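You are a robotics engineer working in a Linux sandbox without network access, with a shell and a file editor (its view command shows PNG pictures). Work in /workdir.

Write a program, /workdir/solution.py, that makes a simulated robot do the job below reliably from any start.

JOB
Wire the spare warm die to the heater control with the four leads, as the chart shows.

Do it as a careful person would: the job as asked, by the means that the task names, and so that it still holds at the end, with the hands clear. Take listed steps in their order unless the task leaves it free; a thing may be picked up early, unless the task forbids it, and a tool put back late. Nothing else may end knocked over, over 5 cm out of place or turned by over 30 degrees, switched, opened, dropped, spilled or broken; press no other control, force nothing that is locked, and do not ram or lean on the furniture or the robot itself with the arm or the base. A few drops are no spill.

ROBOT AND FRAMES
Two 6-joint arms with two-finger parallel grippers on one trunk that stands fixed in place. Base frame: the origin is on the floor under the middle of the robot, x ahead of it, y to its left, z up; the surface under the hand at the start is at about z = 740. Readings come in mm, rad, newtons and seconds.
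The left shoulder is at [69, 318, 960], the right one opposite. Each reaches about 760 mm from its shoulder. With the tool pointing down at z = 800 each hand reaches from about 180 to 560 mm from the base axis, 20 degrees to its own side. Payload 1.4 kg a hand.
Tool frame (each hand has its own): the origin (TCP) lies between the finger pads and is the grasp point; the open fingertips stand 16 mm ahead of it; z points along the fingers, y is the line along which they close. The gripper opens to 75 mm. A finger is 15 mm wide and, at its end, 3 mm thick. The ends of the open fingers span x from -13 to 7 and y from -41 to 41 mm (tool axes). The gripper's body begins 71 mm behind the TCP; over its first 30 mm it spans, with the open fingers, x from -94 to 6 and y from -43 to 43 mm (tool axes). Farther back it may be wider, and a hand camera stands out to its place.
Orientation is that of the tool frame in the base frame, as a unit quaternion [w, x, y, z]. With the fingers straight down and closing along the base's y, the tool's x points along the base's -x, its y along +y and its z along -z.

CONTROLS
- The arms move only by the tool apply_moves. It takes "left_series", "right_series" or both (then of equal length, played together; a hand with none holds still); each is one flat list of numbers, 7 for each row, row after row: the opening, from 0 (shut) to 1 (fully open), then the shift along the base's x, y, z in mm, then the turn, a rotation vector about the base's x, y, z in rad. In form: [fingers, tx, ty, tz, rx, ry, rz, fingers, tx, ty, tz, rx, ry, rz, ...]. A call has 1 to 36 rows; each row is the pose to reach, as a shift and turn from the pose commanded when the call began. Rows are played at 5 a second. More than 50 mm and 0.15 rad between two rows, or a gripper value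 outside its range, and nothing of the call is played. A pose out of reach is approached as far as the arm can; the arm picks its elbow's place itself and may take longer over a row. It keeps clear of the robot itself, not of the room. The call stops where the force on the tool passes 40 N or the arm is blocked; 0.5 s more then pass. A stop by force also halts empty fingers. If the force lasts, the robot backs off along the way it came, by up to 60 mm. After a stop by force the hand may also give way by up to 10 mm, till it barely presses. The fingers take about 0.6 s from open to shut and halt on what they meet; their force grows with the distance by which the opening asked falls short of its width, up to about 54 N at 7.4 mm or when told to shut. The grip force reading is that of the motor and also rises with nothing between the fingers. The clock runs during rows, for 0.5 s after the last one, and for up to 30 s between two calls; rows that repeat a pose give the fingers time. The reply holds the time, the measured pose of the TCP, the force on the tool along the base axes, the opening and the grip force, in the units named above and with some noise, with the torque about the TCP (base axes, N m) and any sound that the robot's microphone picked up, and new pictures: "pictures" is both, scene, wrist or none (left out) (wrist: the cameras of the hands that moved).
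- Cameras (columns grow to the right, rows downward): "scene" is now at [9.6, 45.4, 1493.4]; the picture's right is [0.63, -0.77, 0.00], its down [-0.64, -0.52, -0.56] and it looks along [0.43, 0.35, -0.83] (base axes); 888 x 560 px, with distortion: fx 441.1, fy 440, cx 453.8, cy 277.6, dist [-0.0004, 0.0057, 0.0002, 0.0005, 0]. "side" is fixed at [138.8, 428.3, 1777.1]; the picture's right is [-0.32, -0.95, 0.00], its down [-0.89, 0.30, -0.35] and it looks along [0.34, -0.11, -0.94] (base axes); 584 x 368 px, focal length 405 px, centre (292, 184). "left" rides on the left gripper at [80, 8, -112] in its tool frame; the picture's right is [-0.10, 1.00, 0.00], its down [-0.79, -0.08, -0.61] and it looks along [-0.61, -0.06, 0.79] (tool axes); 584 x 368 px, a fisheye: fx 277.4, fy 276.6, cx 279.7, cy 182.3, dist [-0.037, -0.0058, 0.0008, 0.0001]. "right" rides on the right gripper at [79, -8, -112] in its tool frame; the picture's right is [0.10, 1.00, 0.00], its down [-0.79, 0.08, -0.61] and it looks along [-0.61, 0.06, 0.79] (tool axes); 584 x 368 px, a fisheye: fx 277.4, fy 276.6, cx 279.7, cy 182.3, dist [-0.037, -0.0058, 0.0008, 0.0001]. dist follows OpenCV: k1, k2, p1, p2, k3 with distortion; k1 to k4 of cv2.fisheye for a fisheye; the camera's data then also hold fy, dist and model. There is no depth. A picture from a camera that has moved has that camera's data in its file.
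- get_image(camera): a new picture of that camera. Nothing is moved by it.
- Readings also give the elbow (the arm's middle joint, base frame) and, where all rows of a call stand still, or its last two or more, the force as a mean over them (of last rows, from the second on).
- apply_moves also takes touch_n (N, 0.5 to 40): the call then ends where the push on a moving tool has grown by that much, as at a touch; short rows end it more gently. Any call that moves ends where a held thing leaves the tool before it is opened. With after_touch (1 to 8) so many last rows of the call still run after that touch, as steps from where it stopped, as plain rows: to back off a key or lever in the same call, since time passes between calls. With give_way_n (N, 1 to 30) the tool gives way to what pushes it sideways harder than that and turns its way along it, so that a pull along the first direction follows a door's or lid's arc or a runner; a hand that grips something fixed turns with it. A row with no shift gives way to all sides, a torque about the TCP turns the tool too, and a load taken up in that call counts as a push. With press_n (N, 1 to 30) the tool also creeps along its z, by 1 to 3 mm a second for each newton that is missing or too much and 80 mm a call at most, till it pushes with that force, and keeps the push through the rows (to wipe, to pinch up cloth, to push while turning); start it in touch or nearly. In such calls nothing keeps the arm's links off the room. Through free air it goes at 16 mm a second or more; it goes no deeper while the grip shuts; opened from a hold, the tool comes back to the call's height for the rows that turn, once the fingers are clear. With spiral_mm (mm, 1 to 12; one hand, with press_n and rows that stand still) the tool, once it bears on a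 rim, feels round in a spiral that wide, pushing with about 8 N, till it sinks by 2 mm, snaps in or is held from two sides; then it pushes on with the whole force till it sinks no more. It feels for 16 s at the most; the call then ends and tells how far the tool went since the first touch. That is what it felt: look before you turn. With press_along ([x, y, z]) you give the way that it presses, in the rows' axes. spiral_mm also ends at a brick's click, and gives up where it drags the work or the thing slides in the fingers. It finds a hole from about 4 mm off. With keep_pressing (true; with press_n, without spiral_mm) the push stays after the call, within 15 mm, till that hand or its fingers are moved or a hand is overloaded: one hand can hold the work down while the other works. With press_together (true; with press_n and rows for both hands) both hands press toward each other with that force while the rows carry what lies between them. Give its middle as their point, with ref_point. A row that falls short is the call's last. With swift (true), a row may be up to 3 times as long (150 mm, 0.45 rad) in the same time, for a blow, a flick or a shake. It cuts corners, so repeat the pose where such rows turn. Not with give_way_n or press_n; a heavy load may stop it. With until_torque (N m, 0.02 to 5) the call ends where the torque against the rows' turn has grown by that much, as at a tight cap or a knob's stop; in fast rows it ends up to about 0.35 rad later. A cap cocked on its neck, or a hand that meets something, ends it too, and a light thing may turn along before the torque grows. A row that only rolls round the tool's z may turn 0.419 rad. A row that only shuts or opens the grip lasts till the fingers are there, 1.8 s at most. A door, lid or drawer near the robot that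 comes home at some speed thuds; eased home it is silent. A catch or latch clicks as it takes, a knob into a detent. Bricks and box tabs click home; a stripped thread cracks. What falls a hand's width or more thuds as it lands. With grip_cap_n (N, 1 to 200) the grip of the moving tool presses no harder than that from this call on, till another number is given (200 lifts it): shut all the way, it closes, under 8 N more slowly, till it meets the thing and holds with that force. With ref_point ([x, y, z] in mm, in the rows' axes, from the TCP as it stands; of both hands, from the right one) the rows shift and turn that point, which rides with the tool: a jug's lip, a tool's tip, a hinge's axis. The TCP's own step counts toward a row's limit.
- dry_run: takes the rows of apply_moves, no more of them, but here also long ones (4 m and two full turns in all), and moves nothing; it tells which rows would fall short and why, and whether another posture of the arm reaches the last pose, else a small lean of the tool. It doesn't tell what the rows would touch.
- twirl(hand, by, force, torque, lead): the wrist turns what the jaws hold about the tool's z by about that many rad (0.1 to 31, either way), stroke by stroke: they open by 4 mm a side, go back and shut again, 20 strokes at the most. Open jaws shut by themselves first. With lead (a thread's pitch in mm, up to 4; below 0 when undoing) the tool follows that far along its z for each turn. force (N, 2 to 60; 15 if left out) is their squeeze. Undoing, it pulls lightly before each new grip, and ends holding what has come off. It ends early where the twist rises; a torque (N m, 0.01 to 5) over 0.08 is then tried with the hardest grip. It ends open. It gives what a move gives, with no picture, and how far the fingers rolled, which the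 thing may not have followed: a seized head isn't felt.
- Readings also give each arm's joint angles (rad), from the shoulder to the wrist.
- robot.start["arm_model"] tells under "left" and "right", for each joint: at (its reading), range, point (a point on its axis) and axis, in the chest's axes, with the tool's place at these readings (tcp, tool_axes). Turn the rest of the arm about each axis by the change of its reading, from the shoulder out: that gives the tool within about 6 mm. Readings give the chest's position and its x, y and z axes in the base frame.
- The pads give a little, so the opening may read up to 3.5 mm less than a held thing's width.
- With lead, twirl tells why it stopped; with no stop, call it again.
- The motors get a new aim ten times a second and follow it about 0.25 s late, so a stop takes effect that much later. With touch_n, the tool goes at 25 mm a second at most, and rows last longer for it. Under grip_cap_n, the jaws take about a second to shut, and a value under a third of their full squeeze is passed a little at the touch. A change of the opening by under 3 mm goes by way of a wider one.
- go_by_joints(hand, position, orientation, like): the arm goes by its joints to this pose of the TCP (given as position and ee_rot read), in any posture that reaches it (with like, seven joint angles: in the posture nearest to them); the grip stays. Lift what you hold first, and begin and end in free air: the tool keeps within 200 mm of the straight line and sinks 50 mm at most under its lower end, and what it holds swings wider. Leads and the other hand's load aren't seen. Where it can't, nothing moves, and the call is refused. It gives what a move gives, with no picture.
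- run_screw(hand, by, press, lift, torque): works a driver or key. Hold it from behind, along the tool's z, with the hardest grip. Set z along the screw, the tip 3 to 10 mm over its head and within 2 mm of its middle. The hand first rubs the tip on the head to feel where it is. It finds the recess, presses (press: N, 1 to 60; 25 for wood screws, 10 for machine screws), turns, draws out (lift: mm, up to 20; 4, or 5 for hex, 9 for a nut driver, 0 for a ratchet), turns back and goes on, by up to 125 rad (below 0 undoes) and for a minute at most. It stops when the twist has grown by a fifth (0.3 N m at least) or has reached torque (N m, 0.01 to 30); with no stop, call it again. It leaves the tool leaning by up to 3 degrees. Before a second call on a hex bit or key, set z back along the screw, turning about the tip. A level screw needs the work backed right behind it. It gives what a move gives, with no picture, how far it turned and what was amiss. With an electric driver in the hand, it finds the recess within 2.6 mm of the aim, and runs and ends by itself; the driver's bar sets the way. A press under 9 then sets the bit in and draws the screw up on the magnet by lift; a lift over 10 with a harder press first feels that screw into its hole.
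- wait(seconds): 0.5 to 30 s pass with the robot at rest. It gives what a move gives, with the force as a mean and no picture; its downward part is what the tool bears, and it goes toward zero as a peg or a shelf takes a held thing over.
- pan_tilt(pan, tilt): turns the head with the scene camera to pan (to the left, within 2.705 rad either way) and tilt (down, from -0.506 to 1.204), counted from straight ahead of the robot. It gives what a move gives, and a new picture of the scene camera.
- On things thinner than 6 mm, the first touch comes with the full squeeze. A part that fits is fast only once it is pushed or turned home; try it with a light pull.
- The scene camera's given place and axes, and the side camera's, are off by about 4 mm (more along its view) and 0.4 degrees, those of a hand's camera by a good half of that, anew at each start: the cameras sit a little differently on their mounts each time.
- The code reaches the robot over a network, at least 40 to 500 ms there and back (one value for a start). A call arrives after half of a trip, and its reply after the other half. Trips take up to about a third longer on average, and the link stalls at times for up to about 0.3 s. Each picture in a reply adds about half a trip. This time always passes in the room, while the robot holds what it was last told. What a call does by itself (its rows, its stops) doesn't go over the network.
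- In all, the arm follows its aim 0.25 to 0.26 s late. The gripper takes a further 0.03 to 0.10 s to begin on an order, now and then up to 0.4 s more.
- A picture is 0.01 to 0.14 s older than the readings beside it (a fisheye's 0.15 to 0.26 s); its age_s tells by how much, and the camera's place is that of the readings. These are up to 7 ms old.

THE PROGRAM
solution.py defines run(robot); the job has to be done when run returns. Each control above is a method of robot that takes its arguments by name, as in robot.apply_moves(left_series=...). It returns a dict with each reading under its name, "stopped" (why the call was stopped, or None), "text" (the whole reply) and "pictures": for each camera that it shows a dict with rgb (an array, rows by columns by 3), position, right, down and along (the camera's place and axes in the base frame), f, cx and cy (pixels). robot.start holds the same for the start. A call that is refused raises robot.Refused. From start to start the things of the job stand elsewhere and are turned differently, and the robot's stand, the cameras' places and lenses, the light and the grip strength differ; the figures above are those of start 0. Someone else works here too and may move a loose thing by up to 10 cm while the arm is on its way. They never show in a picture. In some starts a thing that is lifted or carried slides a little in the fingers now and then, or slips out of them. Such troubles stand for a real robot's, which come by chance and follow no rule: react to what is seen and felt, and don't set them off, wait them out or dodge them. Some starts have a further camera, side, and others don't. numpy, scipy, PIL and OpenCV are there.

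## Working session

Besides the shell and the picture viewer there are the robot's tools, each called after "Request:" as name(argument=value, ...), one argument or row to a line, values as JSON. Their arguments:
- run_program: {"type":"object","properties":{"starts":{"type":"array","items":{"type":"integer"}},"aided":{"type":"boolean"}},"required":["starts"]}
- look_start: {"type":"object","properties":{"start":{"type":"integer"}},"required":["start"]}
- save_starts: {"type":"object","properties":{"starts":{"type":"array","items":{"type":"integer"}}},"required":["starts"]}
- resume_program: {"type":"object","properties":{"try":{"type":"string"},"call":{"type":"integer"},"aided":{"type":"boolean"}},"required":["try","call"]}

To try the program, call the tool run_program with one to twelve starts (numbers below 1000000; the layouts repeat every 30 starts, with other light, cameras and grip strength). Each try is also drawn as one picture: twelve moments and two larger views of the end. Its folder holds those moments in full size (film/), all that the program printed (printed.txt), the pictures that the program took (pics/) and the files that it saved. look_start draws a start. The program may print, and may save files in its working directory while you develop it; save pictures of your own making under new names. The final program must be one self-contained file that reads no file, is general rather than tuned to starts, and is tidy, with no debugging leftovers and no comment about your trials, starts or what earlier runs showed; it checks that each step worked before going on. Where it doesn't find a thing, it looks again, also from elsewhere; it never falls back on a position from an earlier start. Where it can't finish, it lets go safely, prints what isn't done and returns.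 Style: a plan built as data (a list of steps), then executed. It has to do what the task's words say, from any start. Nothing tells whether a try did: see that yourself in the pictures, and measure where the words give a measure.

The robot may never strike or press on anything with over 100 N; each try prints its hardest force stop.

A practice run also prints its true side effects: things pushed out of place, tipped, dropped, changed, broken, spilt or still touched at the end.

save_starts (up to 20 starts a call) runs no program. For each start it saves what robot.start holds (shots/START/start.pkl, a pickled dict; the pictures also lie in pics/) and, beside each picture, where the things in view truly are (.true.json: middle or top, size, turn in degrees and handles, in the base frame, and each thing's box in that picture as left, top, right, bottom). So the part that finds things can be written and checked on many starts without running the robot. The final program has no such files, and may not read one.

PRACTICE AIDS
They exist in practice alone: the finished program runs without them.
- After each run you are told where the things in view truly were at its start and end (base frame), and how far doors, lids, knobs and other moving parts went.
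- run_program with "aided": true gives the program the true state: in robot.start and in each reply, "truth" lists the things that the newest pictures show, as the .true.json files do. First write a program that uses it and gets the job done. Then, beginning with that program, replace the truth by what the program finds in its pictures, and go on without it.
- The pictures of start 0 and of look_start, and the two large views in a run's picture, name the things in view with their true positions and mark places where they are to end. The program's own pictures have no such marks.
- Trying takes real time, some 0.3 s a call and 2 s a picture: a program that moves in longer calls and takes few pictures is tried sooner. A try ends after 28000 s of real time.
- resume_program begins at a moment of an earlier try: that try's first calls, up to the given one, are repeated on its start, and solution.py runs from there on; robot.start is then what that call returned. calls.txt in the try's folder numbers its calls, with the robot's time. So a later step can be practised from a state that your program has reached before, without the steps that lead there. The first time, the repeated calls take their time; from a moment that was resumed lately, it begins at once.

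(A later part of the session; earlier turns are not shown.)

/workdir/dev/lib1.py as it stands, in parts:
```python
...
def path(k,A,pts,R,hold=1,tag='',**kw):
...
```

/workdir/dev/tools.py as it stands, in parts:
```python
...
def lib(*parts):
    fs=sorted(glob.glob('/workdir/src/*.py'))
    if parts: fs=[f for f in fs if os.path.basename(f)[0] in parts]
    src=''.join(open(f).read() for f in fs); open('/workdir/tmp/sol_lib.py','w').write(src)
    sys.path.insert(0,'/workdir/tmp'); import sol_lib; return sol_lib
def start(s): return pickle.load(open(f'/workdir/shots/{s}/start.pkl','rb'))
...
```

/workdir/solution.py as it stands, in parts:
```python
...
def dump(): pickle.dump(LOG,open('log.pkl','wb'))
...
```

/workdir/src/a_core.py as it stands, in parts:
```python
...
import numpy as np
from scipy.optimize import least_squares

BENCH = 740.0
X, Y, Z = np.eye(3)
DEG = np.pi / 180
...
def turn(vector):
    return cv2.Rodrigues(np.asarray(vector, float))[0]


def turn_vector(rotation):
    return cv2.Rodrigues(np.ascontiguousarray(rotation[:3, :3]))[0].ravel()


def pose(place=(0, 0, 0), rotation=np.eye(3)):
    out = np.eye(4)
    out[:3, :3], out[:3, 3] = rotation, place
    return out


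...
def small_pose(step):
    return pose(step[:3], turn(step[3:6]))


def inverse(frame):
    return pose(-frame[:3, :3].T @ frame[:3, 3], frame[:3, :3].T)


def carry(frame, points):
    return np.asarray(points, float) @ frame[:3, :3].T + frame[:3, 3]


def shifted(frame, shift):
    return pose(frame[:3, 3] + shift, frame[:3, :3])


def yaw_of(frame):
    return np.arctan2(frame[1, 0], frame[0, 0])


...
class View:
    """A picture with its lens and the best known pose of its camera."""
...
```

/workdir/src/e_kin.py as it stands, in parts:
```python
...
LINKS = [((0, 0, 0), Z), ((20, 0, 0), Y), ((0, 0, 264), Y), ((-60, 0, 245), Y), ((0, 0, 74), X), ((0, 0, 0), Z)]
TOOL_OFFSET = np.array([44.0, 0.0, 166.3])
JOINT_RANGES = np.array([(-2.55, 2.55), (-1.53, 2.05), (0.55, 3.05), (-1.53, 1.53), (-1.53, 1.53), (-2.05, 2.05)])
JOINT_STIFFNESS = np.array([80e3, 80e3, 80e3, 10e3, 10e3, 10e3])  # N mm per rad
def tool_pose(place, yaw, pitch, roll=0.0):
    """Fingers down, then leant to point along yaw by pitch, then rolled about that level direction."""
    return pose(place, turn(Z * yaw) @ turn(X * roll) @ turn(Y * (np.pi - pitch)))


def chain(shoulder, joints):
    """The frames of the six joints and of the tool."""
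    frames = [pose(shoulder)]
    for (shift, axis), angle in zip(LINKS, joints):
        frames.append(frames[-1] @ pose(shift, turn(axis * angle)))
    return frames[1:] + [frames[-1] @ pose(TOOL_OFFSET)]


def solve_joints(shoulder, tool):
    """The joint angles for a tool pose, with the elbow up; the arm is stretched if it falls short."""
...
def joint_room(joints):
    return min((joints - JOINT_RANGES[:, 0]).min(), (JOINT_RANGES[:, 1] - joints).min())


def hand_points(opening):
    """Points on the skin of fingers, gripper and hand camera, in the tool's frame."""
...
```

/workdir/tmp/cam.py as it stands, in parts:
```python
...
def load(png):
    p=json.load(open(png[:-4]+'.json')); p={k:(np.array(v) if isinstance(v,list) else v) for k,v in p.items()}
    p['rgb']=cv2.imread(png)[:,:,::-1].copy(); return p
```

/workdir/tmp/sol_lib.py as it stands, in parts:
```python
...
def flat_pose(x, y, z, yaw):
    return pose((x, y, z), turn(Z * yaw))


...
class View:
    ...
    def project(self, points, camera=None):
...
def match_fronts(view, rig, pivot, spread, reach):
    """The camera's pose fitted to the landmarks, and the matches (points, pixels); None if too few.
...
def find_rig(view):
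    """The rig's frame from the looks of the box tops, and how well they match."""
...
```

View /workdir/tmp/a.png

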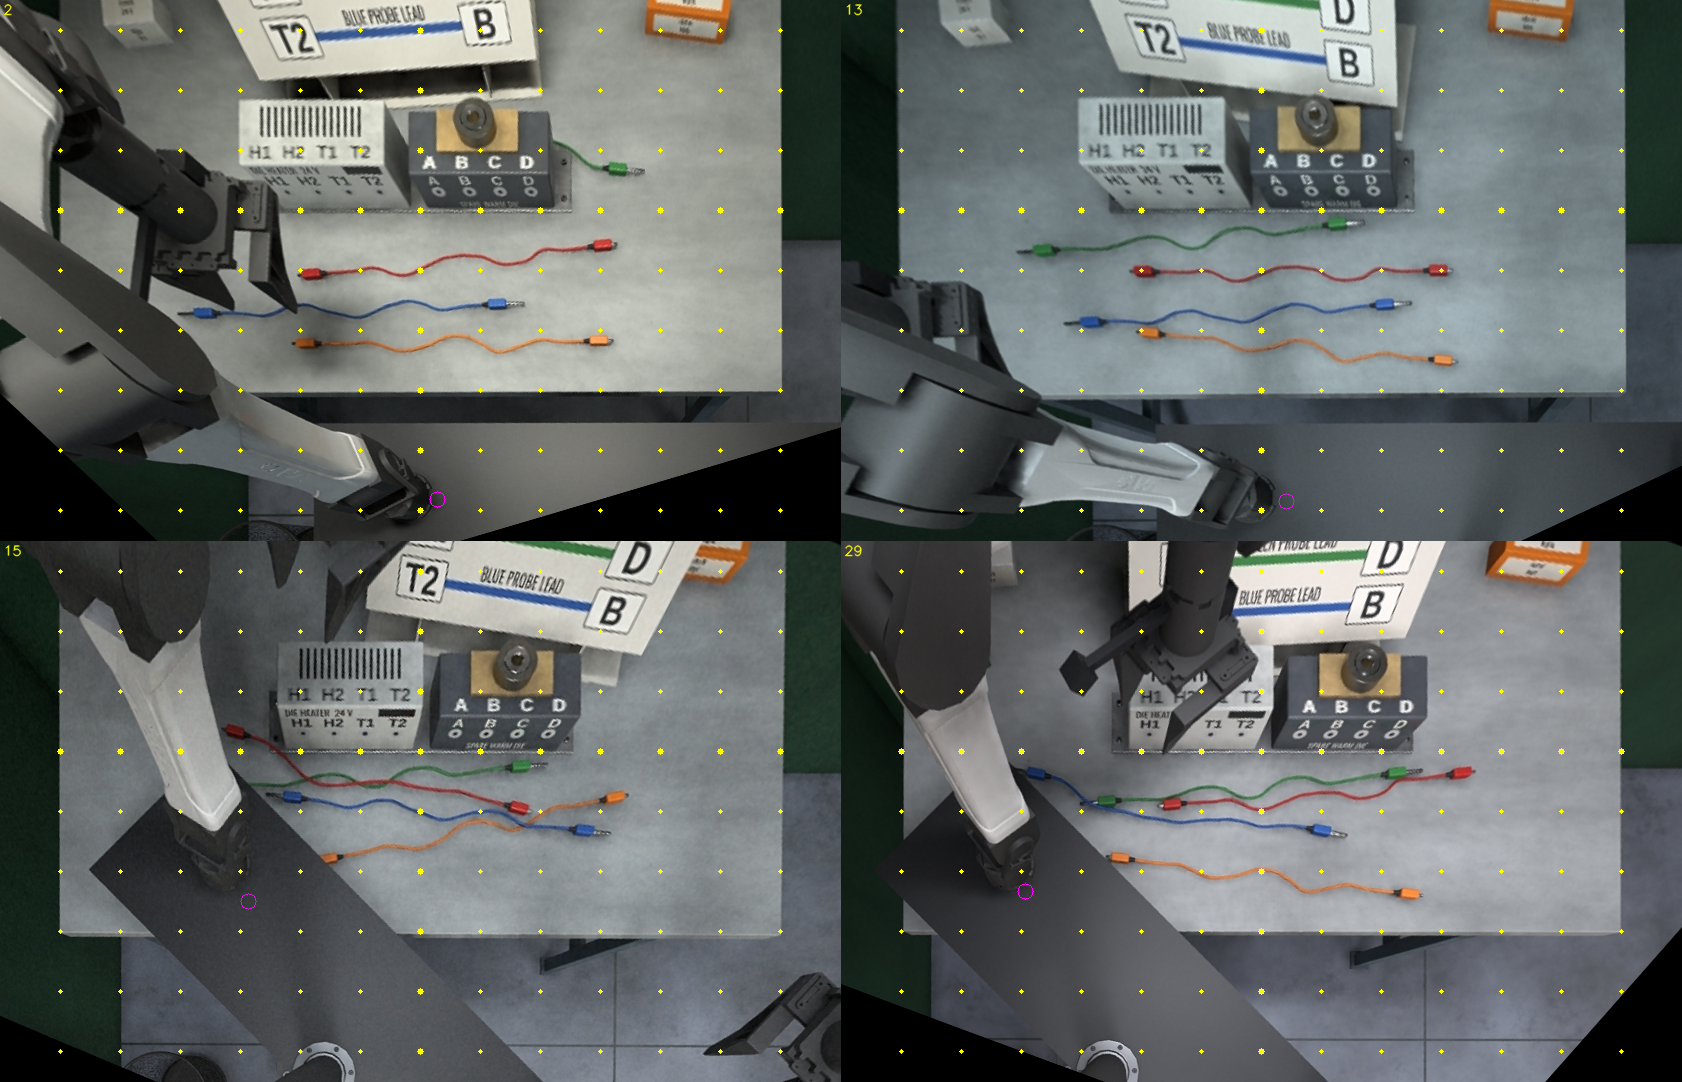

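```bash
cd /workdir && cat > src/f_arm.py <<'E'
# ---------------------------------------------------------------- moving

class Setback(Exception):
    """A step did not work out; the text says why."""


class Arm:
    """One arm, moved in true poses: the errors of its joints and camera mount are learnt from pictures."""

    # Offsets of the joints, their sag per mm of lever, and shift and turn of the camera's mount.
    ERROR_SPREAD = np.r_[np.array([0.7, 1, 1, 2.5, 2.5, 2.5]) * DEG, np.array([0.01, 1, 1, 3, 3, 3]) * 2e-5, [2.5] * 3, [0.3 * DEG] * 3]

    def __init__(self, robot, side):
        self.robot, self.side = robot, side
        self.shoulder = np.array([60.0, 300.0 if side == "left" else -300.0, 960.0])
        self.errors = np.zeros(len(self.ERROR_SPREAD))
        self.take(robot.start)
        self.aim, self.opening = self.reading, self.width

    def take(self, reply):
        w, *axis = reply[f"{self.side}_ee_rot"]
        self.reading = pose(reply[f"{self.side}_position"], Rotation.from_quat([*axis, w]).as_matrix())
        self.width = reply[f"{self.side}_grip_width"]

    def joints(self, tool):
        return solve_joints(self.shoulder, tool)

    def tool_at(self, joints):
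        return chain(self.shoulder, joints)[-1]

    def swings(self, joints, point):
        """How a point of the tool moves as each joint turns."""
        frames = chain(self.shoulder, joints)
        axes = np.array([frame[:3, :3] @ axis for frame, (_, axis) in zip(frames, LINKS)])
        return np.cross(axes, carry(frames[-1], point) - [frame[:3, 3] for frame in frames[:-1]])

    def joint_errors(self, joints, errors):
        return errors[:6] + errors[6:12] * self.swings(joints, HAND_MIDDLE)[:, 2]

    def corrected(self, reading, errors):
        joints = self.joints(reading)
        return self.tool_at(joints + self.joint_errors(joints, errors)) @ inverse(self.tool_at(joints)) @ reading

    def camera(self, reading, read_camera, errors):
        return self.corrected(reading, errors) @ inverse(reading) @ read_camera @ small_pose(errors[12:18])

    @property
    def tool(self):
        return self.corrected(self.reading, self.errors)

    def order(self, tool, force=(0, 0, 0)):
        """The pose to command so that the soft arm gets to a true pose and pushes there with force."""
        joints = self.joints(tool)
        lead = self.swings(joints, np.zeros(3)) @ force / JOINT_STIFFNESS
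        return self.tool_at(joints - self.joint_errors(joints, self.errors) + lead)

    def play(self, orders, opening=None, step=35.0, hold=1, touching=False, look=False):
        """Go through commanded poses in short rows. Gives the last reply."""
        if opening is not None:
            self.opening = opening
        poses = [self.aim]
        for goal in orders:
            begin = poses[-1]
            shift, twist = difference(goal, begin)
            count = int(max(np.linalg.norm(shift) / step, np.linalg.norm(twist) / 0.11)) + 1
            poses += [pose(begin[:3, 3] + shift * k / count, turn(twist * k / count) @ begin[:3, :3]) for k in range(1, count + 1)]
        poses = poses[1:] + poses[-1:] * hold
        while poses:
            batch, poses = poses[:20], poses[20:]
            rows = [np.r_[(min(self.opening / FULL_OPENING, 1), *difference(goal, self.aim))] for goal in batch]
            options = {"pictures": "wrist"} if look and not poses else {}
            reply = self.robot.apply_moves(**{f"{self.side}_series": np.ravel(rows).tolist()}, **options)
            self.take(reply)
            self.aim = batch[-1]
            if reply["stopped"]:
                self.aim = self.reading
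                return reply
        if not touching:
            shift, twist = difference(self.reading, self.aim)
            self.aim = pose(self.aim[:3, 3] + 0.7 * shift, turn(0.7 * twist) @ self.aim[:3, :3])
        return reply

    def view(self, reply=None):
        """What the hand's camera sees, from its true pose."""
        pictures = reply["pictures"] if reply and self.side in reply["pictures"] else self.robot.get_image(camera=self.side)["pictures"]
        view = View(pictures[self.side])
        view.reading, view.read_pose = self.reading, view.pose
        view.pose = self.camera(self.reading, view.pose, self.errors)
        return view

    def swing(self, goal, **options):
        """Go to a true pose with all joints turning evenly."""
        begin, end = self.joints(self.tool), self.joints(goal)
        count = int(np.abs(end - begin).max() / 0.1) + 1
        return self.play([self.order(self.tool_at(begin + (end - begin) * k / count)) for k in range(1, count + 1)], **options)


E
python3 - <<'E'
s=open('/workdir/src/a_core.py').read()
s=s.replace("from scipy.optimize import least_squares\n","from scipy.optimize import least_squares\nfrom scipy.spatial.transform import Rotation\n")
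s=s.replace('''def yaw_of(''','''def difference(frame, other):
    """The shift and the turn that lead from other to frame."""
    return frame[:3, 3] - other[:3, 3], turn_vector(frame[:3, :3] @ other[:3, :3].T)


def yaw_of(''')
open('/workdir/src/a_core.py','w').write(s)
s=open('/workdir/src/e_kin.py').read()
s=s.replace("JOINT_RANGES =","HAND_MIDDLE = np.array([-35.0, 0.0, -100.0])\nFULL_OPENING = 75.0\nJOINT_RANGES =")
open('/workdir/src/e_kin.py','w').write(s)
E
cat > dev/harness.py <<'E'

# ================= dev harness
import pickle as _pickle, time as _time, traceback as _tb
np.set_printoptions(precision=1, suppress=True, linewidth=170)
class _Spy:
    def __init__(s, robot):
        s._r = robot; s.start = robot.start; s.Refused = robot.Refused; s.n = 0; s.truth = robot.start.get('truth'); s.t = 0
        s.f = open('log.pkl', 'wb'); s.note('start', robot.start)
    def note(s, tag, data):
        _pickle.dump((s.n, tag, data), s.f); s.f.flush()
    def __getattr__(s, name):
        def call(**kw):
            r = getattr(s._r, name)(**kw); s.n += 1; s.t = r.get('time_s', s.t)
            if r.get('truth'): s.truth = r['truth']
            s.note(name, (kw, r))
            if r.get('stopped'): print('   !! stopped', s.n, r['stopped'])
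            for line in r['text'].split('\n'):
                if 'heard' in line or 'short' in line or 'left the' in line: print('   ..', s.n, line[:200])
            return r
        return call
_run = run
def run(robot):
    global SPY
    SPY = _Spy(robot)
    try: _run(SPY)
    except Exception: print(_tb.format_exc()); raise
    finally: print('calls', SPY.n, 'time', SPY.t, 'cpu %.0f' % _time.process_time())
E
cat > dev/x1.py <<'E'
def run(robot):
    arm=Arm(robot,'left'); other=Arm(robot,'right')
    other.swing(tool_pose((180,-520,1000),-60*DEG,0))
    arm.swing(shifted(arm.tool,Z*max(0,1040-arm.tool[2,3])))
    arm.swing(arm.tool_at(np.array([1.5,-.3,1.9,1.4,0,0])),opening=14)
    v=View(robot.pan_tilt(pan=.45,tilt=1.0)['pictures']['scene']); rig,val=find_rig(v); print(rig[:2,3],yaw_of(rig)/DEG,val); SPY.note('rig',rig)
    arm.swing(arm.tool_at(np.array([0,-.3,1.9,1.4,0,0])))
    rng=np.random.default_rng(1); n=0
    while n<22:
        yaw=rng.uniform(-95,95)*DEG if n%2 else rng.uniform(-10,10)*DEG
        T=rig@tool_pose((rng.uniform(-200,-70),rng.uniform(-200,200)-yaw*60,rng.uniform(60,130)),yaw,rng.uniform(15,45)*DEG,rng.uniform(-25,25)*DEG)
        P=carry(T,hand_points(14)); Q=carry(inverse(rig),P)
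        if joint_room(arm.joints(T))<.1 or P[:,0].min()<190 or Q[:,0].max()>-25: continue
        a,b=arm.joints(arm.tool),arm.joints(T)
        if n and any(carry(inverse(rig),carry(arm.tool_at(a+(b-a)*k),hand_points(14)))[:,0].max()>-20 for k in np.linspace(0,1,12)): continue
        if not n: arm.swing(shifted(T,Z*130))
        r=arm.swing(T,look=True); n+=1
        v=arm.view(r); m=match_fronts(v,rig,arm.tool[:3,3],(12,4*DEG),28)
        SPY.note('view',(v.reading,v.read_pose,m,b-a))
        print(n,T[:3,3],arm.tool[:3,3]-T[:3,3],None if m is None else (len(m[1]),carry(m[0]@inverse(v.pose),T[:3,3])-T[:3,3],turn_vector(m[0]@inverse(v.pose))/DEG))
    arm.swing(shifted(arm.tool,Z*100))
    T=tool_pose((330,300,800),0,35*DEG); arm.swing(shifted(T,Z*100)) if yaw_of(rig)<.3 else None
    if yaw_of(rig)<.3:
      for z in (760,793,820,860):
        for x in (320,310,300,290,280,270,260,250):
            g=tool_pose((x,300,z),0,35*DEG); t=robot.dry_run(left_series=np.r_[(.2,*difference(g,arm.aim))].tolist())['text']
            if x==320 and z==760: print(t)
            if 'short' in t and 'no row' not in t.lower(): print(z,x,t[:300]); break
E
cat > dev/mk.sh <<'E'
#!/bin/bash
# mk.sh [experiment.py]: build solution.py with the dev harness
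cd /workdir; cat src/*.py $1 dev/harness.py > solution.py; python3 -m py_compile solution.py && echo built
E
chmod +x dev/mk.sh; dev/mk.sh dev/x1.py
```

```text
built
```

Request:
run_program(
  starts=[5,15,29],
)

```text
start 5: the program ran to its end; ended at 118 s after 50 calls; force stops 0; side effects: none; picture: runs/012_start5/film.png
truly, at the start (base frame, mm): red lead middle [512.0, 228.0, 743.0]; red plug middle [515.0, 468.0, 747.0], turned 128.0 degrees; red plug middle [510.0, -11.0, 747.0], turned -138.0 degrees; orange lead middle [308.0, 334.0, 743.0]; orange plug middle [338.0, 572.0, 747.0], turned 110.0 degrees; orange plug middle [278.0, 96.0, 747.0], turned -136.0 degrees; green lead middle [458.0, 398.0, 743.0]; green plug middle [450.0, 647.0, 747.0], turned 80.0 degrees; green plug middle [465.0, 148.0, 747.0], turned -83.0 degrees; blue lead middle [414.0, 487.0, 743.0]; blue plug middle [443.0, 735.0, 747.0], turned 61.0 degrees; blue plug middle [384.0, 239.0, 747.0], turned -78.0 degrees
truly, at the end (base frame, mm): red lead middle [512.0, 228.0, 743.0]; red plug middle [515.0, 468.0, 747.0], turned 128.0 degrees; red plug middle [510.0, -11.0, 747.0], turned -138.0 degrees; orange lead middle [308.0, 334.0, 743.0]; orange plug middle [338.0, 572.0, 747.0], turned 110.0 degrees; orange plug middle [278.0, 96.0, 747.0], turned -136.0 degrees; green lead middle [458.0, 398.0, 743.0]; green plug middle [450.0, 647.0, 747.0], turned 80.0 degrees; green plug middle [465.0, 148.0, 747.0], turned -83.0 degrees; blue lead middle [414.0, 487.0, 743.0]; blue plug middle [443.0, 735.0, 747.0], turned 61.0 degrees; blue plug middle [384.0, 239.0, 747.0], turned -78.0 degrees
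0.4, 5. , 0.1]), array([-0.8,  0. ,  2.7]))
17 [441.1 441.3 853.1] [-0.  -2.5  1.3] (18, array([1.3, 6.2, 1.4]), array([-1.6, -1.6,  1.6]))
18 [405.5 127.8 834.2] [ 1.6  2.1 -0.7] (11, array([-3.7,  5.1,  0.5]), array([-1.3, -1.9,  2.1]))
19 [442.5 252.6 853.8] [-3.6 -0.6 -3.2] (20, array([0.7, 5.7, 1.2]), array([-1.4, -0.4,  2.1]))
20 [392.7 160.3 859.3] [1.2 0.  3.7] (11, array([ 0.9,  6.8, -1.5]), array([ 0.2, -2.2,  2.6]))
21 [391.5 234.  858.9] [ 0.8  0.6 -0.8] (18, array([1.1, 5.6, 0.3]), array([-1.5, -1.5,  2.5]))
22 [430.6 318.4 821.6] [-0.6 -1.7  0.9] (16, array([0.9, 7.2, 0.8]), array([-1. , -1.9,  1.9]))
every row is in reach
   .. 37 left hand would fall short: row 1 (row 1: the arm would meet the robot's body; short by 55.0 mm and 0.0 rad; no clear posture reaches the last pose from here; it does with the tool turned by [-0.157, 
760 310 left hand would fall short: row 1 (row 1: the arm would meet the robot's body; short by 55.0 mm and 0.0 rad; no clear posture reaches the last pose from here; it does with the tool turned by [-0.157, 0.192, -0.105] rad about the base axes)
   .. 39 left hand would fall short: row 1 (row 1: the arm would meet the robot's body; short by 27.0 mm and 0.0 rad; no clear posture reaches the last pose from here; it does with the tool turned by [-0.157, 
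793 310 left hand would fall short: row 1 (row 1: the arm would meet the robot's body; short by 27.0 mm and 0.0 rad; no clear posture reaches the last pose from here; it does with the tool turned by [-0.157, 0.192, -0.105] rad about the base axes)
   .. 43 left hand would fall short: row 1 (row 1: the arm would meet the robot's body; short by 4.0 mm and 0.0 rad; no clear posture reaches the last pose from here; it does with the tool turned by [-0.157, 0
820 290 left hand would fall short: row 1 (row 1: the arm would meet the robot's body; short by 4.0 mm and 0.0 rad; no clear posture reaches the last pose from here; it does with the tool turned by [-0.157, 0.192, -0.105] rad about the base axes)
   .. 50 left hand would fall short: row 1 (row 1: the arm would meet the robot's body; short by 10.0 mm and 0.0 rad; no clear posture reaches the last pose from here; it does with the tool turned by [-0.209, 
860 260 left hand would fall short: row 1 (row 1: the arm would meet the robot's body; short by 10.0 mm and 0.0 rad; no clear posture reaches the last pose from here; it does with the tool turned by [-0.209, 0.0, -0.157] rad about the base axes)
calls 50 time 116.2 cpu 9

start 15: the program ran to its end; ended at 93 s after 30 calls; force stops 0; side effects: none; picture: runs/012_start15/film.png
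truly, at the start (base frame, mm): red lead middle [341.0, 284.0, 746.0]; red plug middle [236.0, 496.0, 747.0], turned 148.0 degrees; red plug middle [477.0, 81.0, 747.0], turned 125.0 degrees; orange lead middle [398.0, 112.0, 743.0]; orange plug middle [197.0, 242.0, 747.0], turned 169.0 degrees; orange plug middle [599.0, -17.0, 747.0], turned -63.0 degrees; green lead middle [346.0, 286.0, 743.0]; green plug middle [158.0, 450.0, 747.0], turned 129.0 degrees; green plug middle [534.0, 121.0, 747.0], turned -38.0 degrees; blue lead middle [380.0, 170.0, 744.0]; blue plug middle [220.0, 363.0, 747.0], turned 98.0 degrees; blue plug middle [533.0, -28.0, 747.0], turned -51.0 degrees; wiring chart middle [687.0, 336.0, 903.0], turned -54.0 degrees
truly, at the end (base frame, mm): red lead middle [341.0, 284.0, 746.0]; red plug middle [236.0, 496.0, 747.0], turned 148.0 degrees; red plug middle [477.0, 81.0, 747.0], turned 125.0 degrees; orange lead middle [398.0, 112.0, 743.0]; orange plug middle [197.0, 242.0, 747.0], turned 169.0 degrees; orange plug middle [599.0, -17.0, 747.0], turned -63.0 degrees; green lead middle [346.0, 286.0, 743.0]; green plug middle [158.0, 450.0, 747.0], turned 129.0 degrees; green plug middle [534.0, 121.0, 747.0], turned -38.0 degrees; blue lead middle [380.0, 170.0, 744.0]; blue plug middle [220.0, 363.0, 747.0], turned 98.0 degrees; blue plug middle [533.0, -28.0, 747.0], turned -51.0 degrees; wiring chart middle [687.0, 336.0, 903.0], turned -54.0 degrees
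   .. 2 left hand out of reach, approached as far as the arm can: row 2 (row 2: joint 4 at its end (1 is at the shoulder); short by 4.0 mm and 0.0 rad)
[438.4 275.2] 45.0 0.7617866
1 [325.5 180.6 801.9] [ 0.2 -0.9  0.7] (8, array([ 7.3, 20.5,  0.3]), array([ 4.7,  3. , -2.1]))
2 [322.3 262.9 825.6] [ 1.   0.5 -2. ] (17, array([ 3.7, 13.9, -3.8]), array([ 3.2,  4.2, -2.5]))
3 [371.1  97.1 822. ] [-0.7  2.1  2.8] (14, array([ 8. , 23.2, -1.1]), array([ 4.5,  2.7, -2.3]))
4 [428.  147.1 853.8] [ 0.7 -1.2 -1.8] (20, array([ 4.4, 17. , -8. ]), array([ 4.5,  3.3, -2.1]))
5 [398.7 105.9 859.3] [-1.2  1.7 -0.2] (14, array([ 8.8, 20.6,  0.9]), array([ 3.6,  2.9, -2.6]))
6 [365.  138.  858.9] [ 0.6 -1.  -1.8] (9, array([ 9.9, 25.1, -1. ]), array([ 5. ,  2.6, -2. ]))
7 [356.5 201.8 821.6] [ 0.3 -0.6  2. ] (7, array([ 6.6, 15.1,  5.3]), array([ 3.4,  3.7, -2.7]))
8 [463.3  60.1 834.6] [ 1.4  2.4 -2.9] (6, array([ 4. , 21.1, -8.7]), array([ 5. ,  3. , -2.2]))
9 [423.6  88.6 863.4] [-2.5 -0.8 -0.5] (15, array([ 5.2, 18.2, -6.4]), array([ 4.3,  2.5, -3. ]))
10 [481.6  89.1 831.3] [ 0.2 -2.8  1.9] (5, array([ 1.7, 18.4, -3.8]), array([ 4.3,  2.7, -2.9]))
11 [340.9 224.6 820.1] [-1.1 -2.4 -0.7] (14, array([ 5.2, 18.3, -5.5]), array([ 4.3,  3.7, -2.2]))
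12 [396.  128.7 850.2] [1.5 3.  1.7] (8, array([ 4.3, 19. , -7.2]), array([ 3.4,  2.1, -2. ]))
13 [393.5  69.4 837.6] [ 1.9 -0.4  1.2] (15, array([11. , 21.9,  4.3]), array([ 4.3,  2.5, -2.3]))
14 [391.3 105.7 842. ] [-1.6  0.1 -1.2] None
15 [456.2 100.6 827. ] [-1.4 -0.   2.2] (13, array([ 3.2, 17.5, -7.9]), array([ 4. ,  2.9, -2.2]))
16 [365.4 111.4 866.3] [ 2.4  2.8 -1.8] None
17 [377.   63.4 809.6] [-0.5 -0.6 -3. ] (15, array([11. , 23.9, -9. ]), array([ 5.9,  2.1, -1.4]))
18 [385.3 163.1 869.1] [-1.5  1.7 -2.3] (20, array([ 3.7, 18.5, -5.9]), array([ 4.1,  3.4, -2.3]))
19 [363.8 147.9 849.6] [ 1.3 -1.7  3. ] (11, array([ 5.6, 19.9, -0.7]), array([ 4.1,  3. , -2.4]))
20 [380.1 123.1 838.9] [-1.2 -1.2 -0.6] None
21 [373.1 160.  864.2] [ 1.9 -0.   0.1] (20, array([ 6.9, 21.5, -5.8]), array([ 5. ,  3.3, -1.8]))
22 [530.5  70.5 811.4] [-1.2 -3.   3.4] (20, array([ 4.8, 17.2, -3.3]), array([ 4.8,  3.5, -2.4]))
calls 30 time 93.2 cpu 8

start 29: the program ran to its end; ended at 104 s after 30 calls; force stops 0; side effects: none; picture: runs/012_start29/film.png
truly, at the start (base frame, mm): red lead middle [513.0, 76.0, 743.0]; red plug middle [331.0, 233.0, 747.0], turned -57.0 degrees; red plug middle [705.0, -68.0, 747.0], turned 163.0 degrees; orange lead middle [355.0, 41.0, 743.0]; orange plug middle [208.0, 230.0, 747.0], turned 155.0 degrees; orange plug middle [503.0, -148.0, 747.0], turned -91.0 degrees; green lead middle [444.0, 161.0, 743.0]; green plug middle [251.0, 319.0, 747.0], turned 107.0 degrees; green plug middle [637.0, 2.0, 747.0], turned -35.0 degrees; blue lead middle [325.0, 219.0, 745.0]; blue plug middle [203.0, 435.0, 747.0], turned -175.0 degrees; blue plug middle [481.0, 20.0, 747.0], turned 144.0 degrees; wiring chart middle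 [644.0, 357.0, 903.0], turned -42.0 degrees
truly, at the end (base frame, mm): red lead middle [513.0, 76.0, 743.0]; red plug middle [331.0, 233.0, 747.0], turned -57.0 degrees; red plug middle [705.0, -68.0, 747.0], turned 163.0 degrees; orange lead middle [355.0, 41.0, 743.0]; orange plug middle [208.0, 230.0, 747.0], turned 155.0 degrees; orange plug middle [503.0, -148.0, 747.0], turned -91.0 degrees; green lead middle [444.0, 161.0, 743.0]; green plug middle [251.0, 319.0, 747.0], turned 107.0 degrees; green plug middle [637.0, 2.0, 747.0], turned -35.0 degrees; blue lead middle [325.0, 219.0, 745.0]; blue plug middle [203.0, 435.0, 747.0], turned -175.0 degrees; blue plug middle [481.0, 20.0, 747.0], turned 144.0 degrees; wiring chart middle [644.0, 357.0, 903.0], turned -42.0 degrees
   .. 2 left hand out of reach, approached as far as the arm can: row 4 (row 4: joint 4 at its end (1 is at the shoulder); short by 5.0 mm and 0.0 rad)
[502.9 188. ] 45.0 0.74618196
1 [389.9  93.3 801.9] [ 3.2 -1.9  1.2] (14, array([-3.2,  3.4, -2.6]), array([ 3.5,  4.4, -4.3]))
2 [339.4  89.9 854.4] [ 0.7  3.5 -0.2] (10, array([-1.6,  2.3,  1.6]), array([ 2.2,  4.7, -3.7]))
3 [414.7  90.5 804.4] [-3.4 -2.9  2. ] (16, array([-1.3,  1.9,  0.3]), array([ 2.5,  4.7, -4.1]))
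4 [302.3 153.5 835.7] [ 1.6  0.4 -3. ] (11, array([-2.8,  0.2,  1.3]), array([ 1.4,  4.5, -4.2]))
5 [379.7 178.9 855.1] [-1.   1.   1.5] (6, array([-2.3, -0.2, -0.6]), array([ 1.7,  3.6, -4.4]))
6 [398.  126.4 850.8] [ 0.1 -0.5 -2.2] (13, array([ 1.7,  1.3, -6.4]), array([ 3.8, -0.1, -4.7]))
7 [337.2 187.  823.9] [ 1.  -1.1  0.8] (11, array([-3.5,  2.7, -5.3]), array([ 3.3,  3.8, -4.7]))
8 [386.7 175.6 825.6] [-1.9  0.3  0.6] (16, array([-5.1, -0.2, -3.2]), array([ 2.2,  4.2, -5. ]))
9 [435.5   9.9 822. ] [2.2 1.4 1.9] (13, array([-0. ,  6.2, -3.8]), array([ 3.1,  3.3, -4.3]))
10 [492.4  59.9 853.8] [-1.5 -2.4 -5.2] None
11 [421.  114.5 821.6] [-0.9 -0.4  3.9] (14, array([-2. ,  0.8,  0.9]), array([ 1.5,  4.5, -4. ]))
12 [527.8 -27.2 834.6] [ 0.2  3.6 -4.8] (10, array([  0.2,   5.6, -10.1]), array([ 5.2,  3. , -4.3]))
13 [488.1   1.4 863.4] [-2.3 -1.4 -0.5] (17, array([-3.8,  1.5, -7.2]), array([ 2.9,  2.3, -5.6]))
14 [460.4  41.4 850.2] [ 1.1 -1.3  0.8] (9, array([ 0.4,  1.7, -6.6]), array([ 2.8,  0.1, -4.6]))
15 [392.9 161.6 859.2] [1.4 2.2 1.3] (19, array([-2.2,  0.6, -8.5]), array([ 4.6,  4.3, -4. ]))
16 [455.8  18.4 842. ] [ 1.1 -2.2  5.2] (8, array([ 1.4,  2.9, -6.1]), array([ 2.8,  0.3, -4.6]))
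17 [520.6  13.4 827. ] [-0.6  0.   0.3] (9, array([-4.9,  1.5, -8.4]), array([ 3.4,  1.9, -5.8]))
18 [370.1 114.2 861.9] [-0.3  1.5 -3.4] (11, array([ 0. ,  0. , -7.1]), array([ 3.1, -0.5, -4.5]))
19 [437.   42.1 861.2] [ 0.4 -1.4  1.7] None
20 [364.4 144.7 834.9] [-0.8 -0.3 -1.5] (14, array([-1. ,  1.4, -5.7]), array([ 4.3,  1.6, -4.7]))
21 [315.  177.2 803.9] [1.7 0.6 0.8] (11, array([-4.3,  1.9, -0.6]), array([ 2. ,  4.1, -4.8]))
22 [386.7  30.9 809.6] [-1.  -0.4 -0.1] (8, array([  1.8,   0.4, -10.4]), array([ 3.6, -1.9, -3.5]))
calls 30 time 103.5 cpu 9
```

```bash
cd /workdir && cat >> dev/tools.py <<'E'
def entries(run):
    f=open(glob.glob(f'/workdir/runs/{run}/log.pkl')[0],'rb')
    while True:
        try: yield pickle.load(f)
        except EOFError: return
class Fake:
    def __init__(s,start): s.start=start
E
cat > tmp/c1.py <<'E'
import sys; sys.path.insert(0,'/workdir/dev')
from tools import *
import time
from scipy.optimize import least_squares
S=lib('a','b','c','d','e','f'); D=S.DEG
for run in ('012_start5','012_start15','012_start29'):
    E=list(entries(run)); st=E[0][2]; rig=[d for n,t,d in E if t=='rig'][0]; V=[d for n,t,d in E if t=='view' and d[2] is not None]
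    arm=S.Arm(Fake(st),'left'); lens=S.View(st['pictures']['left'])
    def cam(d,x,back):
        e=x[:18].copy(); e[:6]+=x[21:27]*np.sign(d[3])*back
        return arm.camera(d[0],d[1],e)
    for name,mask,back in (('offs',[1]*6+[0]*6+[1]*6,0),('offs+sag',[1]*18,0),('big sag',[1]*6+[4]*6+[1]*6,0),('+backlash',[1]*18,1)):
        spread=np.r_[arm.ERROR_SPREAD*mask,12,12,1*D,[.3*D]*6]+1e-12
        def rigof(x): return rig@S.flat_pose(x[18],x[19],0,x[20])
        def res(x): return np.concatenate([(lens.project(S.carry(rigof(x)@S.inverse(rig),d[2][1]),cam(d,x,back))-d[2][2]).ravel() for d in V])
        t=time.time(); x=least_squares(lambda u:np.r_[res(u*spread)/1.5,u],np.zeros(27),method='lm').x*spread
        errs=[]
        for d in V:
            M=rigof(x)@S.inverse(rig)@d[2][0]@S.inverse(cam(d,x,back)); p=d[0][:3,3]
            if len(d[2][1])>=10: errs.append(np.r_[S.carry(M,p)-p,S.turn_vector(M)/D])
        print(run,name,'rms %.2f'%res(x).std(),'pose',np.sqrt((np.array(errs)**2).mean(0)),'%.1fs'%(time.time()-t))
        print('     off',x[:6]/D,'sag',x[6:12]*1e5,'mount',x[12:15],x[15:18]/D,'rig',rigof(x)[:2,3],'%.2f'%(S.yaw_of(rigof(x))/D),'bl',x[21:]/D if back else '')
E
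python3 tmp/c1.py
```

```text
012_start5 offs rms 0.84 pose [1.43 0.96 1.57 0.28 0.57 0.27] 1.3s
     off [ 0.26 -0.74  0.79 -0.67  0.27 -2.4 ] sag [0. 0. 0. 0. 0. 0.] mount [ 1.57 -0.94  0.96] [-0.39  0.01 -0.09] rig [539.94 328.95] -0.20 bl 
012_start5 offs+sag rms 0.73 pose [1.4  0.93 1.62 0.21 0.67 0.24] 1.3s
     off [ 0.24 -1.27  0.93 -0.56  0.24 -2.44] sag [ 0.   -3.49  1.85 -1.99  6.72 -1.99] mount [1.69 0.17 0.55] [-0.25 -0.02 -0.12] rig [539.41 328.77] -0.14 bl 
012_start5 big sag rms 0.72 pose [1.4  0.94 1.64 0.2  0.69 0.24] 1.2s
     off [ 0.23 -1.38  1.09 -0.55  0.24 -2.46] sag [  0.    -4.25   3.18  -3.5    7.57 -21.62] mount [1.68 0.38 0.46] [-0.23 -0.02 -0.12] rig [539.36 328.71] -0.12 bl 
012_start5 +backlash rms 0.54 pose [1.57 0.83 1.79 0.2  0.73 0.18] 1.2s
     off [ 0.28 -0.94  0.49 -0.36  0.25 -2.26] sag [ 0.   -3.16  1.22 -1.38  5.32 -1.44] mount [2.15 0.67 0.66] [-0.23 -0.07 -0.18] rig [540.33 329.1 ] -0.25 bl [-0.11  0.    0.   -0.03 -0.02 -0.11]
012_start15 offs rms 0.78 pose [1.61 1.24 1.38 0.33 0.41 0.37] 1.3s
     off [-0.08 -0.19  1.01  3.19 -1.24  2.41] sag [ 0. -0.  0.  0.  0.  0.] mount [ 0.2  -0.73 -4.42] [-0.13 -0.08 -0.03] rig [413.28 267.56] 45.59 bl 
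012_start15 offs+sag rms 0.69 pose [1.36 1.13 1.27 0.35 0.46 0.35] 1.3s
     off [-0.03 -0.68  0.81  3.19 -0.84  2.55] sag [ 0.   -1.52 -1.71 -3.99  7.55 -1.54] mount [-0.15 -2.03 -4.29] [-0.32  0.06  0.1 ] rig [412.63 266.79] 45.52 bl 
012_start15 big sag rms 0.68 pose [1.32 1.14 1.3  0.36 0.48 0.34] 1.3s
     off [-0.01 -0.49  0.64  3.13 -0.68  2.57] sag [  0.    -1.03  -2.75  -2.67  14.87 -19.65] mount [-0.14 -1.88 -4.84] [-0.36  0.08  0.11] rig [412.42 266.32] 45.51 bl 
012_start15 +backlash rms 0.52 pose [0.55 0.53 1.04 0.31 0.38 0.15] 1.3s
     off [ 0.07 -0.14  0.24  3.35 -1.23  2.67] sag [ 0.   -0.6  -2.15 -5.29 -4.39 -0.66] mount [ 0.24 -1.68 -3.32] [-0.22 -0.09 -0.04] rig [415.09 267.18] 45.29 bl [-0.22 -0.04 -0.01  0.01 -0.01 -0.03]
012_start29 offs rms 0.68 pose [0.94 1.39 1.84 0.65 0.66 0.27] 1.4s
     off [-0.04  0.45  0.09  1.86  0.74  5.31] sag [0. 0. 0. 0. 0. 0.] mount [ 1.3   1.08 -1.76] [-0.01 -0.11 -0.03] rig [492.7  191.84] 45.01 bl 
012_start29 offs+sag rms 0.61 pose [0.94 1.3  1.72 0.64 0.67 0.25] 1.4s
     off [-0.02 -0.27  0.06  1.86  0.83  5.43] sag [ 0.   -1.69 -1.66 -3.84 -4.   -2.42] mount [ 0.99  0.02 -0.79] [-0.01  0.02  0.08] rig [492.17 192.12] 44.96 bl 
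012_start29 big sag rms 0.60 pose [0.94 1.28 1.55 0.59 0.62 0.24] 1.4s
     off [-0.03 -0.38  0.09  1.86  0.72  5.43] sag [  0.    -1.96  -1.74  -4.29  -8.31 -27.75] mount [ 0.99 -0.23 -0.41] [-0.03  0.03  0.08] rig [492.32 192.44] 44.96 bl 
012_start29 +backlash rms 0.53 pose [0.87 1.08 1.97 0.71 0.71 0.21] 1.3s
     off [ 0.02 -0.31  0.14  1.88  0.78  5.49] sag [ 0.   -1.77 -1.04 -4.7  -4.52 -2.  ] mount [ 1.33  0.21 -1.14] [ 0.09 -0.08 -0.01] rig [492.02 192.09] 44.89 bl [-0.09 -0.03 -0.01  0.07 -0.03 -0.09]
```

```bash
cd /workdir && cat > tmp/c2.py <<'E'
import sys; sys.path.insert(0,'/workdir/dev')
from tools import *
import time
from scipy.optimize import least_squares
S=lib('a','b','c','d','e','f'); D=S.DEG
for run in ('012_start5','012_start15','012_start29'):
    E=list(entries(run)); st=E[0][2]; rig=[d for n,t,d in E if t=='rig'][0]; V=[d for n,t,d in E if t=='view' and d[2] is not None]
    arm=S.Arm(Fake(st),'left'); lens=S.View(st['pictures']['left'])
    def cam(d,x):
        e=x[:18].copy(); e[:6]+=x[21:27]*np.sign(d[3])
        B=S.pose([400,250,740]); 
        return B@S.small_pose(np.r_[0,0,x[33:36],0])@S.inverse(B)@arm.corrected(d[0],e)@S.small_pose(x[27:33])@S.inverse(d[0])@d[1]@S.small_pose(e[12:18])
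    for name,tool,base in (('plain',0,0),('tool',1,0),('base',0,1),('both',1,1)):
        spread=np.r_[arm.ERROR_SPREAD,20,20,1*D,[.3*D]*6,tool*np.r_[10,10,10,3*D,3*D,3*D],base*np.r_[10,1*D,1*D]]+1e-12
        def rigof(x): return rig@S.flat_pose(x[18],x[19],0,x[20])
        def res(x): return np.concatenate([(lens.project(S.carry(rigof(x)@S.inverse(rig),d[2][1]),cam(d,x))-d[2][2]).ravel() for d in V])
        t=time.time(); x=least_squares(lambda u:np.r_[res(u*spread)/1.,u],np.zeros(36),method='lm').x*spread
        print(run,name,'rms %.3f'%res(x).std(),'rig',rigof(x)[:2,3],'%.2f'%(S.yaw_of(rigof(x))/D))
        print('     off',x[:6]/D,'sag',x[6:12]*1e5,'mount',x[12:15],x[15:18]/D,'\n     bl',x[21:27]/D,'tool',x[27:30],x[30:33]/D,'base',x[33],x[34:]/D)
E
python3 tmp/c2.py
```

```text
012_start5 plain rms 0.531 rig [540.28 328.5 ] -0.31
     off [ 0.22 -1.07  0.6  -0.36  0.25 -2.27] sag [ 0.   -3.74  2.   -2.39  5.37 -2.96] mount [2.17 0.65 0.7 ] [-0.23 -0.08 -0.18] 
     bl [-0.11 -0.    0.   -0.03 -0.02 -0.12] tool [0. 0. 0.] [0. 0. 0.] base 0.0 [0. 0.]
012_start5 tool rms 0.531 rig [540.26 328.53] -0.31
     off [ 0.22 -1.07  0.6  -0.36  0.25 -0.94] sag [ 0.   -3.71  1.95 -2.37  5.27 -2.98] mount [ 0.23  0.03 -0.05] [-0.02  0.02  0.  ] 
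     bl [-0.11  0.    0.   -0.03 -0.02 -0.12] tool [-1.49  0.61 -0.06] [ 0.21 -0.21 -1.4 ] base 0.0 [0. 0.]
012_start5 base rms 0.470 rig [539.47 328.33] -0.30
     off [ 0.22  0.49  0.06 -0.82  0.25 -2.27] sag [ 0.   -1.88 -0.55 -5.75 -5.07 -2.09] mount [ 2.05 -0.26  1.99] [-0.17 -0.09 -0.19] 
     bl [-0.1  -0.01  0.01 -0.01 -0.02 -0.12] tool [0. 0. 0.] [0. 0. 0.] base 6.02499045315582 [ 0.12 -1.11]
012_start5 both rms 0.470 rig [539.48 328.34] -0.31
     off [ 0.22  0.49  0.06 -0.83  0.25 -0.95] sag [ 0.   -1.86 -0.61 -5.88 -5.43 -2.06] mount [ 0.26 -0.02  0.  ] [-0.01  0.02 -0.01] 
     bl [-0.1  -0.    0.02 -0.01 -0.02 -0.12] tool [-1.43  0.46  1.6 ] [ 0.21 -0.16 -1.4 ] base 6.121218378969113 [ 0.13 -1.1 ]
012_start15 plain rms 0.517 rig [415.   266.58] 45.18
     off [-0.01 -0.17  0.18  3.36 -1.21  2.69] sag [ 0.   -0.63 -2.56 -5.42 -5.93 -1.36] mount [ 0.25 -1.93 -3.25] [-0.27 -0.09 -0.03] 
     bl [-0.22 -0.04 -0.01  0.01 -0.01 -0.03] tool [0. 0. 0.] [0. 0. 0.] base 0.0 [0. 0.]
012_start15 tool rms 0.517 rig [414.92 266.44] 45.17
     off [-0.   -0.15  0.17  3.38 -1.16  1.16] sag [ 0.   -0.61 -2.51 -5.52 -5.1  -1.38] mount [-0.07 -0.09 -0.3 ] [ 0.01 -0.02  0.  ] 
     bl [-0.22 -0.04 -0.01  0.   -0.01 -0.03] tool [ 2.77  1.73 -1.64] [ 0.12 -0.34  1.55] base 0.0 [0. 0.]
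012_start15 base rms 0.498 rig [412.81 266.8 ] 45.23
     off [-0.03  0.54  0.06  3.57 -1.16  2.6 ] sag [ 0.   -0.83 -1.65 -5.63 -4.71 -1.41] mount [ 0.13 -0.47 -3.73] [-0.16 -0.1  -0.03] 
     bl [-0.21 -0.05 -0.01  0.   -0.02 -0.04] tool [0. 0. 0.] [0. 0. 0.] base 1.8529281831949689 [-0.09 -0.85]
012_start15 both rms 0.498 rig [412.75 266.68] 45.22
     off [-0.03  0.56  0.06  3.58 -1.12  1.12] sag [ 0.   -0.77 -1.63 -5.57 -3.83 -1.48] mount [-0.05 -0.02 -0.29] [ 0.01 -0.03  0.  ] 
     bl [-0.21 -0.05 -0.01 -0.   -0.02 -0.04] tool [ 2.16  1.44 -2.8 ] [ 0.11 -0.19  1.51] base 1.7910146967860523 [-0.09 -0.84]
012_start29 plain rms 0.525 rig [492.   192.45] 44.89
     off [ 0.04 -0.47  0.21  1.89  0.74  5.5 ] sag [ 0.   -2.18 -0.91 -5.31 -7.31 -4.12] mount [ 1.36  0.01 -0.91] [ 0.09 -0.08 -0.01] 
     bl [-0.09 -0.03 -0.01  0.07 -0.02 -0.09] tool [0. 0. 0.] [0. 0. 0.] base 0.0 [0. 0.]
012_start29 tool rms 0.526 rig [491.99 192.44] 44.89
     off [ 0.04 -0.46  0.21  1.89  0.74  2.36] sag [ 0.   -2.15 -0.94 -5.19 -7.05 -4.13] mount [ 0.31 -0.18  0.04] [ 0.02 -0.02  0.02] 
     bl [-0.09 -0.03 -0.01  0.07 -0.02 -0.09] tool [ 0.36  3.42 -0.83] [0.06 0.09 3.16] base 0.0 [0. 0.]
012_start29 base rms 0.507 rig [490.43 192.2 ] 44.90
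     off [0.04 0.14 0.15 1.65 0.85 5.49] sag [ 0.   -1.37 -1.9  -6.02 -9.02 -2.87] mount [ 1.47 -0.6  -0.86] [ 0.04 -0.08 -0.01] 
     bl [-0.09 -0.02 -0.    0.08 -0.02 -0.08] tool [0. 0. 0.] [0. 0. 0.] base 3.1805402251334054 [ 0.43 -0.72]
012_start29 both rms 0.507 rig [490.43 192.18] 44.89
     off [0.04 0.14 0.15 1.65 0.85 2.36] sag [ 0.   -1.35 -1.89 -5.98 -8.88 -2.9 ] mount [ 0.34 -0.21  0.04] [ 0.02 -0.02  0.02] 
     bl [-0.09 -0.02 -0.    0.08 -0.02 -0.08] tool [ 0.68  3.54 -0.48] [0.07 0.03 3.15] base 3.168415466051635 [ 0.44 -0.72]
```

```bash
cd /workdir && cat > tmp/c3.py <<'E'
import sys; sys.path.insert(0,'/workdir/dev')
from tools import *
import time
from scipy.optimize import least_squares
S=lib('a','b','c','d','e','f'); D=S.DEG
M=np.array([m[0] for m in S.MARKS]); R=[]
for run in ('012_start5','012_start15','012_start29'):
    E=list(entries(run)); st=E[0][2]; rig=[d for n,t,d in E if t=='rig'][0]; V=[d for n,t,d in E if t=='view' and d[2] is not None]
    ids=[np.linalg.norm(S.carry(S.inverse(rig),d[2][1])[:,None]-M,axis=2).argmin(1) for d in V]
    R.append((S.Arm(Fake(st),'left'),S.View(st['pictures']['left']),rig,V,ids))
sp1=np.r_[R[0][0].ERROR_SPREAD*([1]*6+[.1]*6+[1]*6),20,20,1*D,[.3*D]*6]
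n=len(M); spread=np.r_[sp1,sp1,sp1,[1e-4]*6,[.6]*(3*n)]
from functools import lru_cache
@lru_cache(50)
def cams(k,xb):
    x=np.frombuffer(xb); arm,lens,rig,V,ids=R[k]; out=[]
    for d in V:
        e=x[:18].copy(); e[:6]+=x[21:27]*np.sign(d[3]); e[6:12]+=x[27:33]; out.append(arm.camera(d[0],d[1],e))
    return out
def res(x):
    out=[]; P=M+x[87:].reshape(n,3)
    for k,(arm,lens,rig,V,ids) in enumerate(R):
        y=x[27*k:27*k+27]; r=rig@S.flat_pose(y[18],y[19],0,y[20])
        out+=[(lens.project(S.carry(r,P[i]),c)-d[2][2]).ravel() for d,i,c in zip(V,ids,cams(k,np.r_[y,x[81:87]].tobytes()))]
    return np.concatenate(out)
x=least_squares(lambda u:np.r_[res(u*spread)/.7,u],np.zeros(len(spread)),method='lm').x*spread
print('rms',res(x).std(),'sag',x[81:87]*1e5)
for k in range(3):
    y=x[27*k:]; r=R[k][2]@S.flat_pose(y[18],y[19],0,y[20]); print(y[:6]/D,y[12:15],y[15:18]/D,r[:2,3],S.yaw_of(r)/D,y[21:27]/D)
for m,d in zip(M,x[87:].reshape(n,3)): print(m,d)
E
python3 tmp/c3.py
```

```text
rms 0.50097130585561 sag [  0.    -2.43   0.94  -5.39   1.49 -30.34]
[ 0.22 -0.83  0.33 -0.38  0.26 -2.32] [ 2.07 -0.26  0.94] [-0.35 -0.07 -0.14] [541.58 328.72] -0.31428792551226276 [-0.11  0.    0.01 -0.02 -0.01 -0.13]
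[ 0.02 -0.57  0.89  3.28 -1.15  2.66] [ 0.51 -1.81 -4.06] [-0.27 -0.13 -0.06] [413.75 267.59] 45.121126361010745 [-0.19 -0.06 -0.01  0.03 -0.03 -0.03]
[ 0.05 -0.54  0.65  1.76  0.84  5.47] [ 1.43  0.29 -1.94] [ 0.09 -0.11 -0.01] [491.28 192.82] 44.86135911110259 [-0.09 -0.04 -0.02  0.08 -0.04 -0.08]
[  0. 191.  45.] [-0.16  0.4  -0.04]
[  0.   197.85  68.1 ] [ 0.22  0.49 -0.01]
[  0.  182.   68.1] [0.29 0.5  0.06]
[  0.  142.7  45. ] [-0.36  0.11 -0.08]
[  0.   149.55  68.1 ] [ 0.    0.05 -0.14]
[  0.  133.7  68.1] [ 0.03  0.12 -0.23]
[ 0.  94.4 45. ] [-0.45  0.02 -0.13]
[  0.   101.25  68.1 ] [ 0.04  0.03 -0.36]
[ 0.  85.4 68.1] [-0.18  1.02 -0.05]
[ 0.  46.1 45. ] [-0.31 -0.06 -0.13]
[ 0.   52.95 68.1 ] [ 0.19 -0.01 -0.55]
[ 0.  37.1 68.1] [-0.29  0.18  0.13]
[  0.  -46.1  45. ] [-0.06 -0.38 -0.02]
[  0.  -46.1  68.1] [ 0.27 -0.2  -0.32]
[  0.  -94.4  45. ] [ 0.03 -0.55 -0.04]
[  0.  -94.4  68.1] [ 0.28 -0.39 -0.19]
[   0.  -142.7   45. ] [-0.11 -0.54  0.01]
[   0.  -142.7   68.1] [ 0.16 -0.41 -0.1 ]
[   0. -191.   45.] [-0.28 -0.21  0.13]
[   0.  -191.    68.1] [-0.07 -0.03 -0.04]
[ 0.  75.9 88.4] [ 0.31  0.34 -0.23]
[ 0.  23.9 88.4] [ 0.42 -0.47 -0.21]
```

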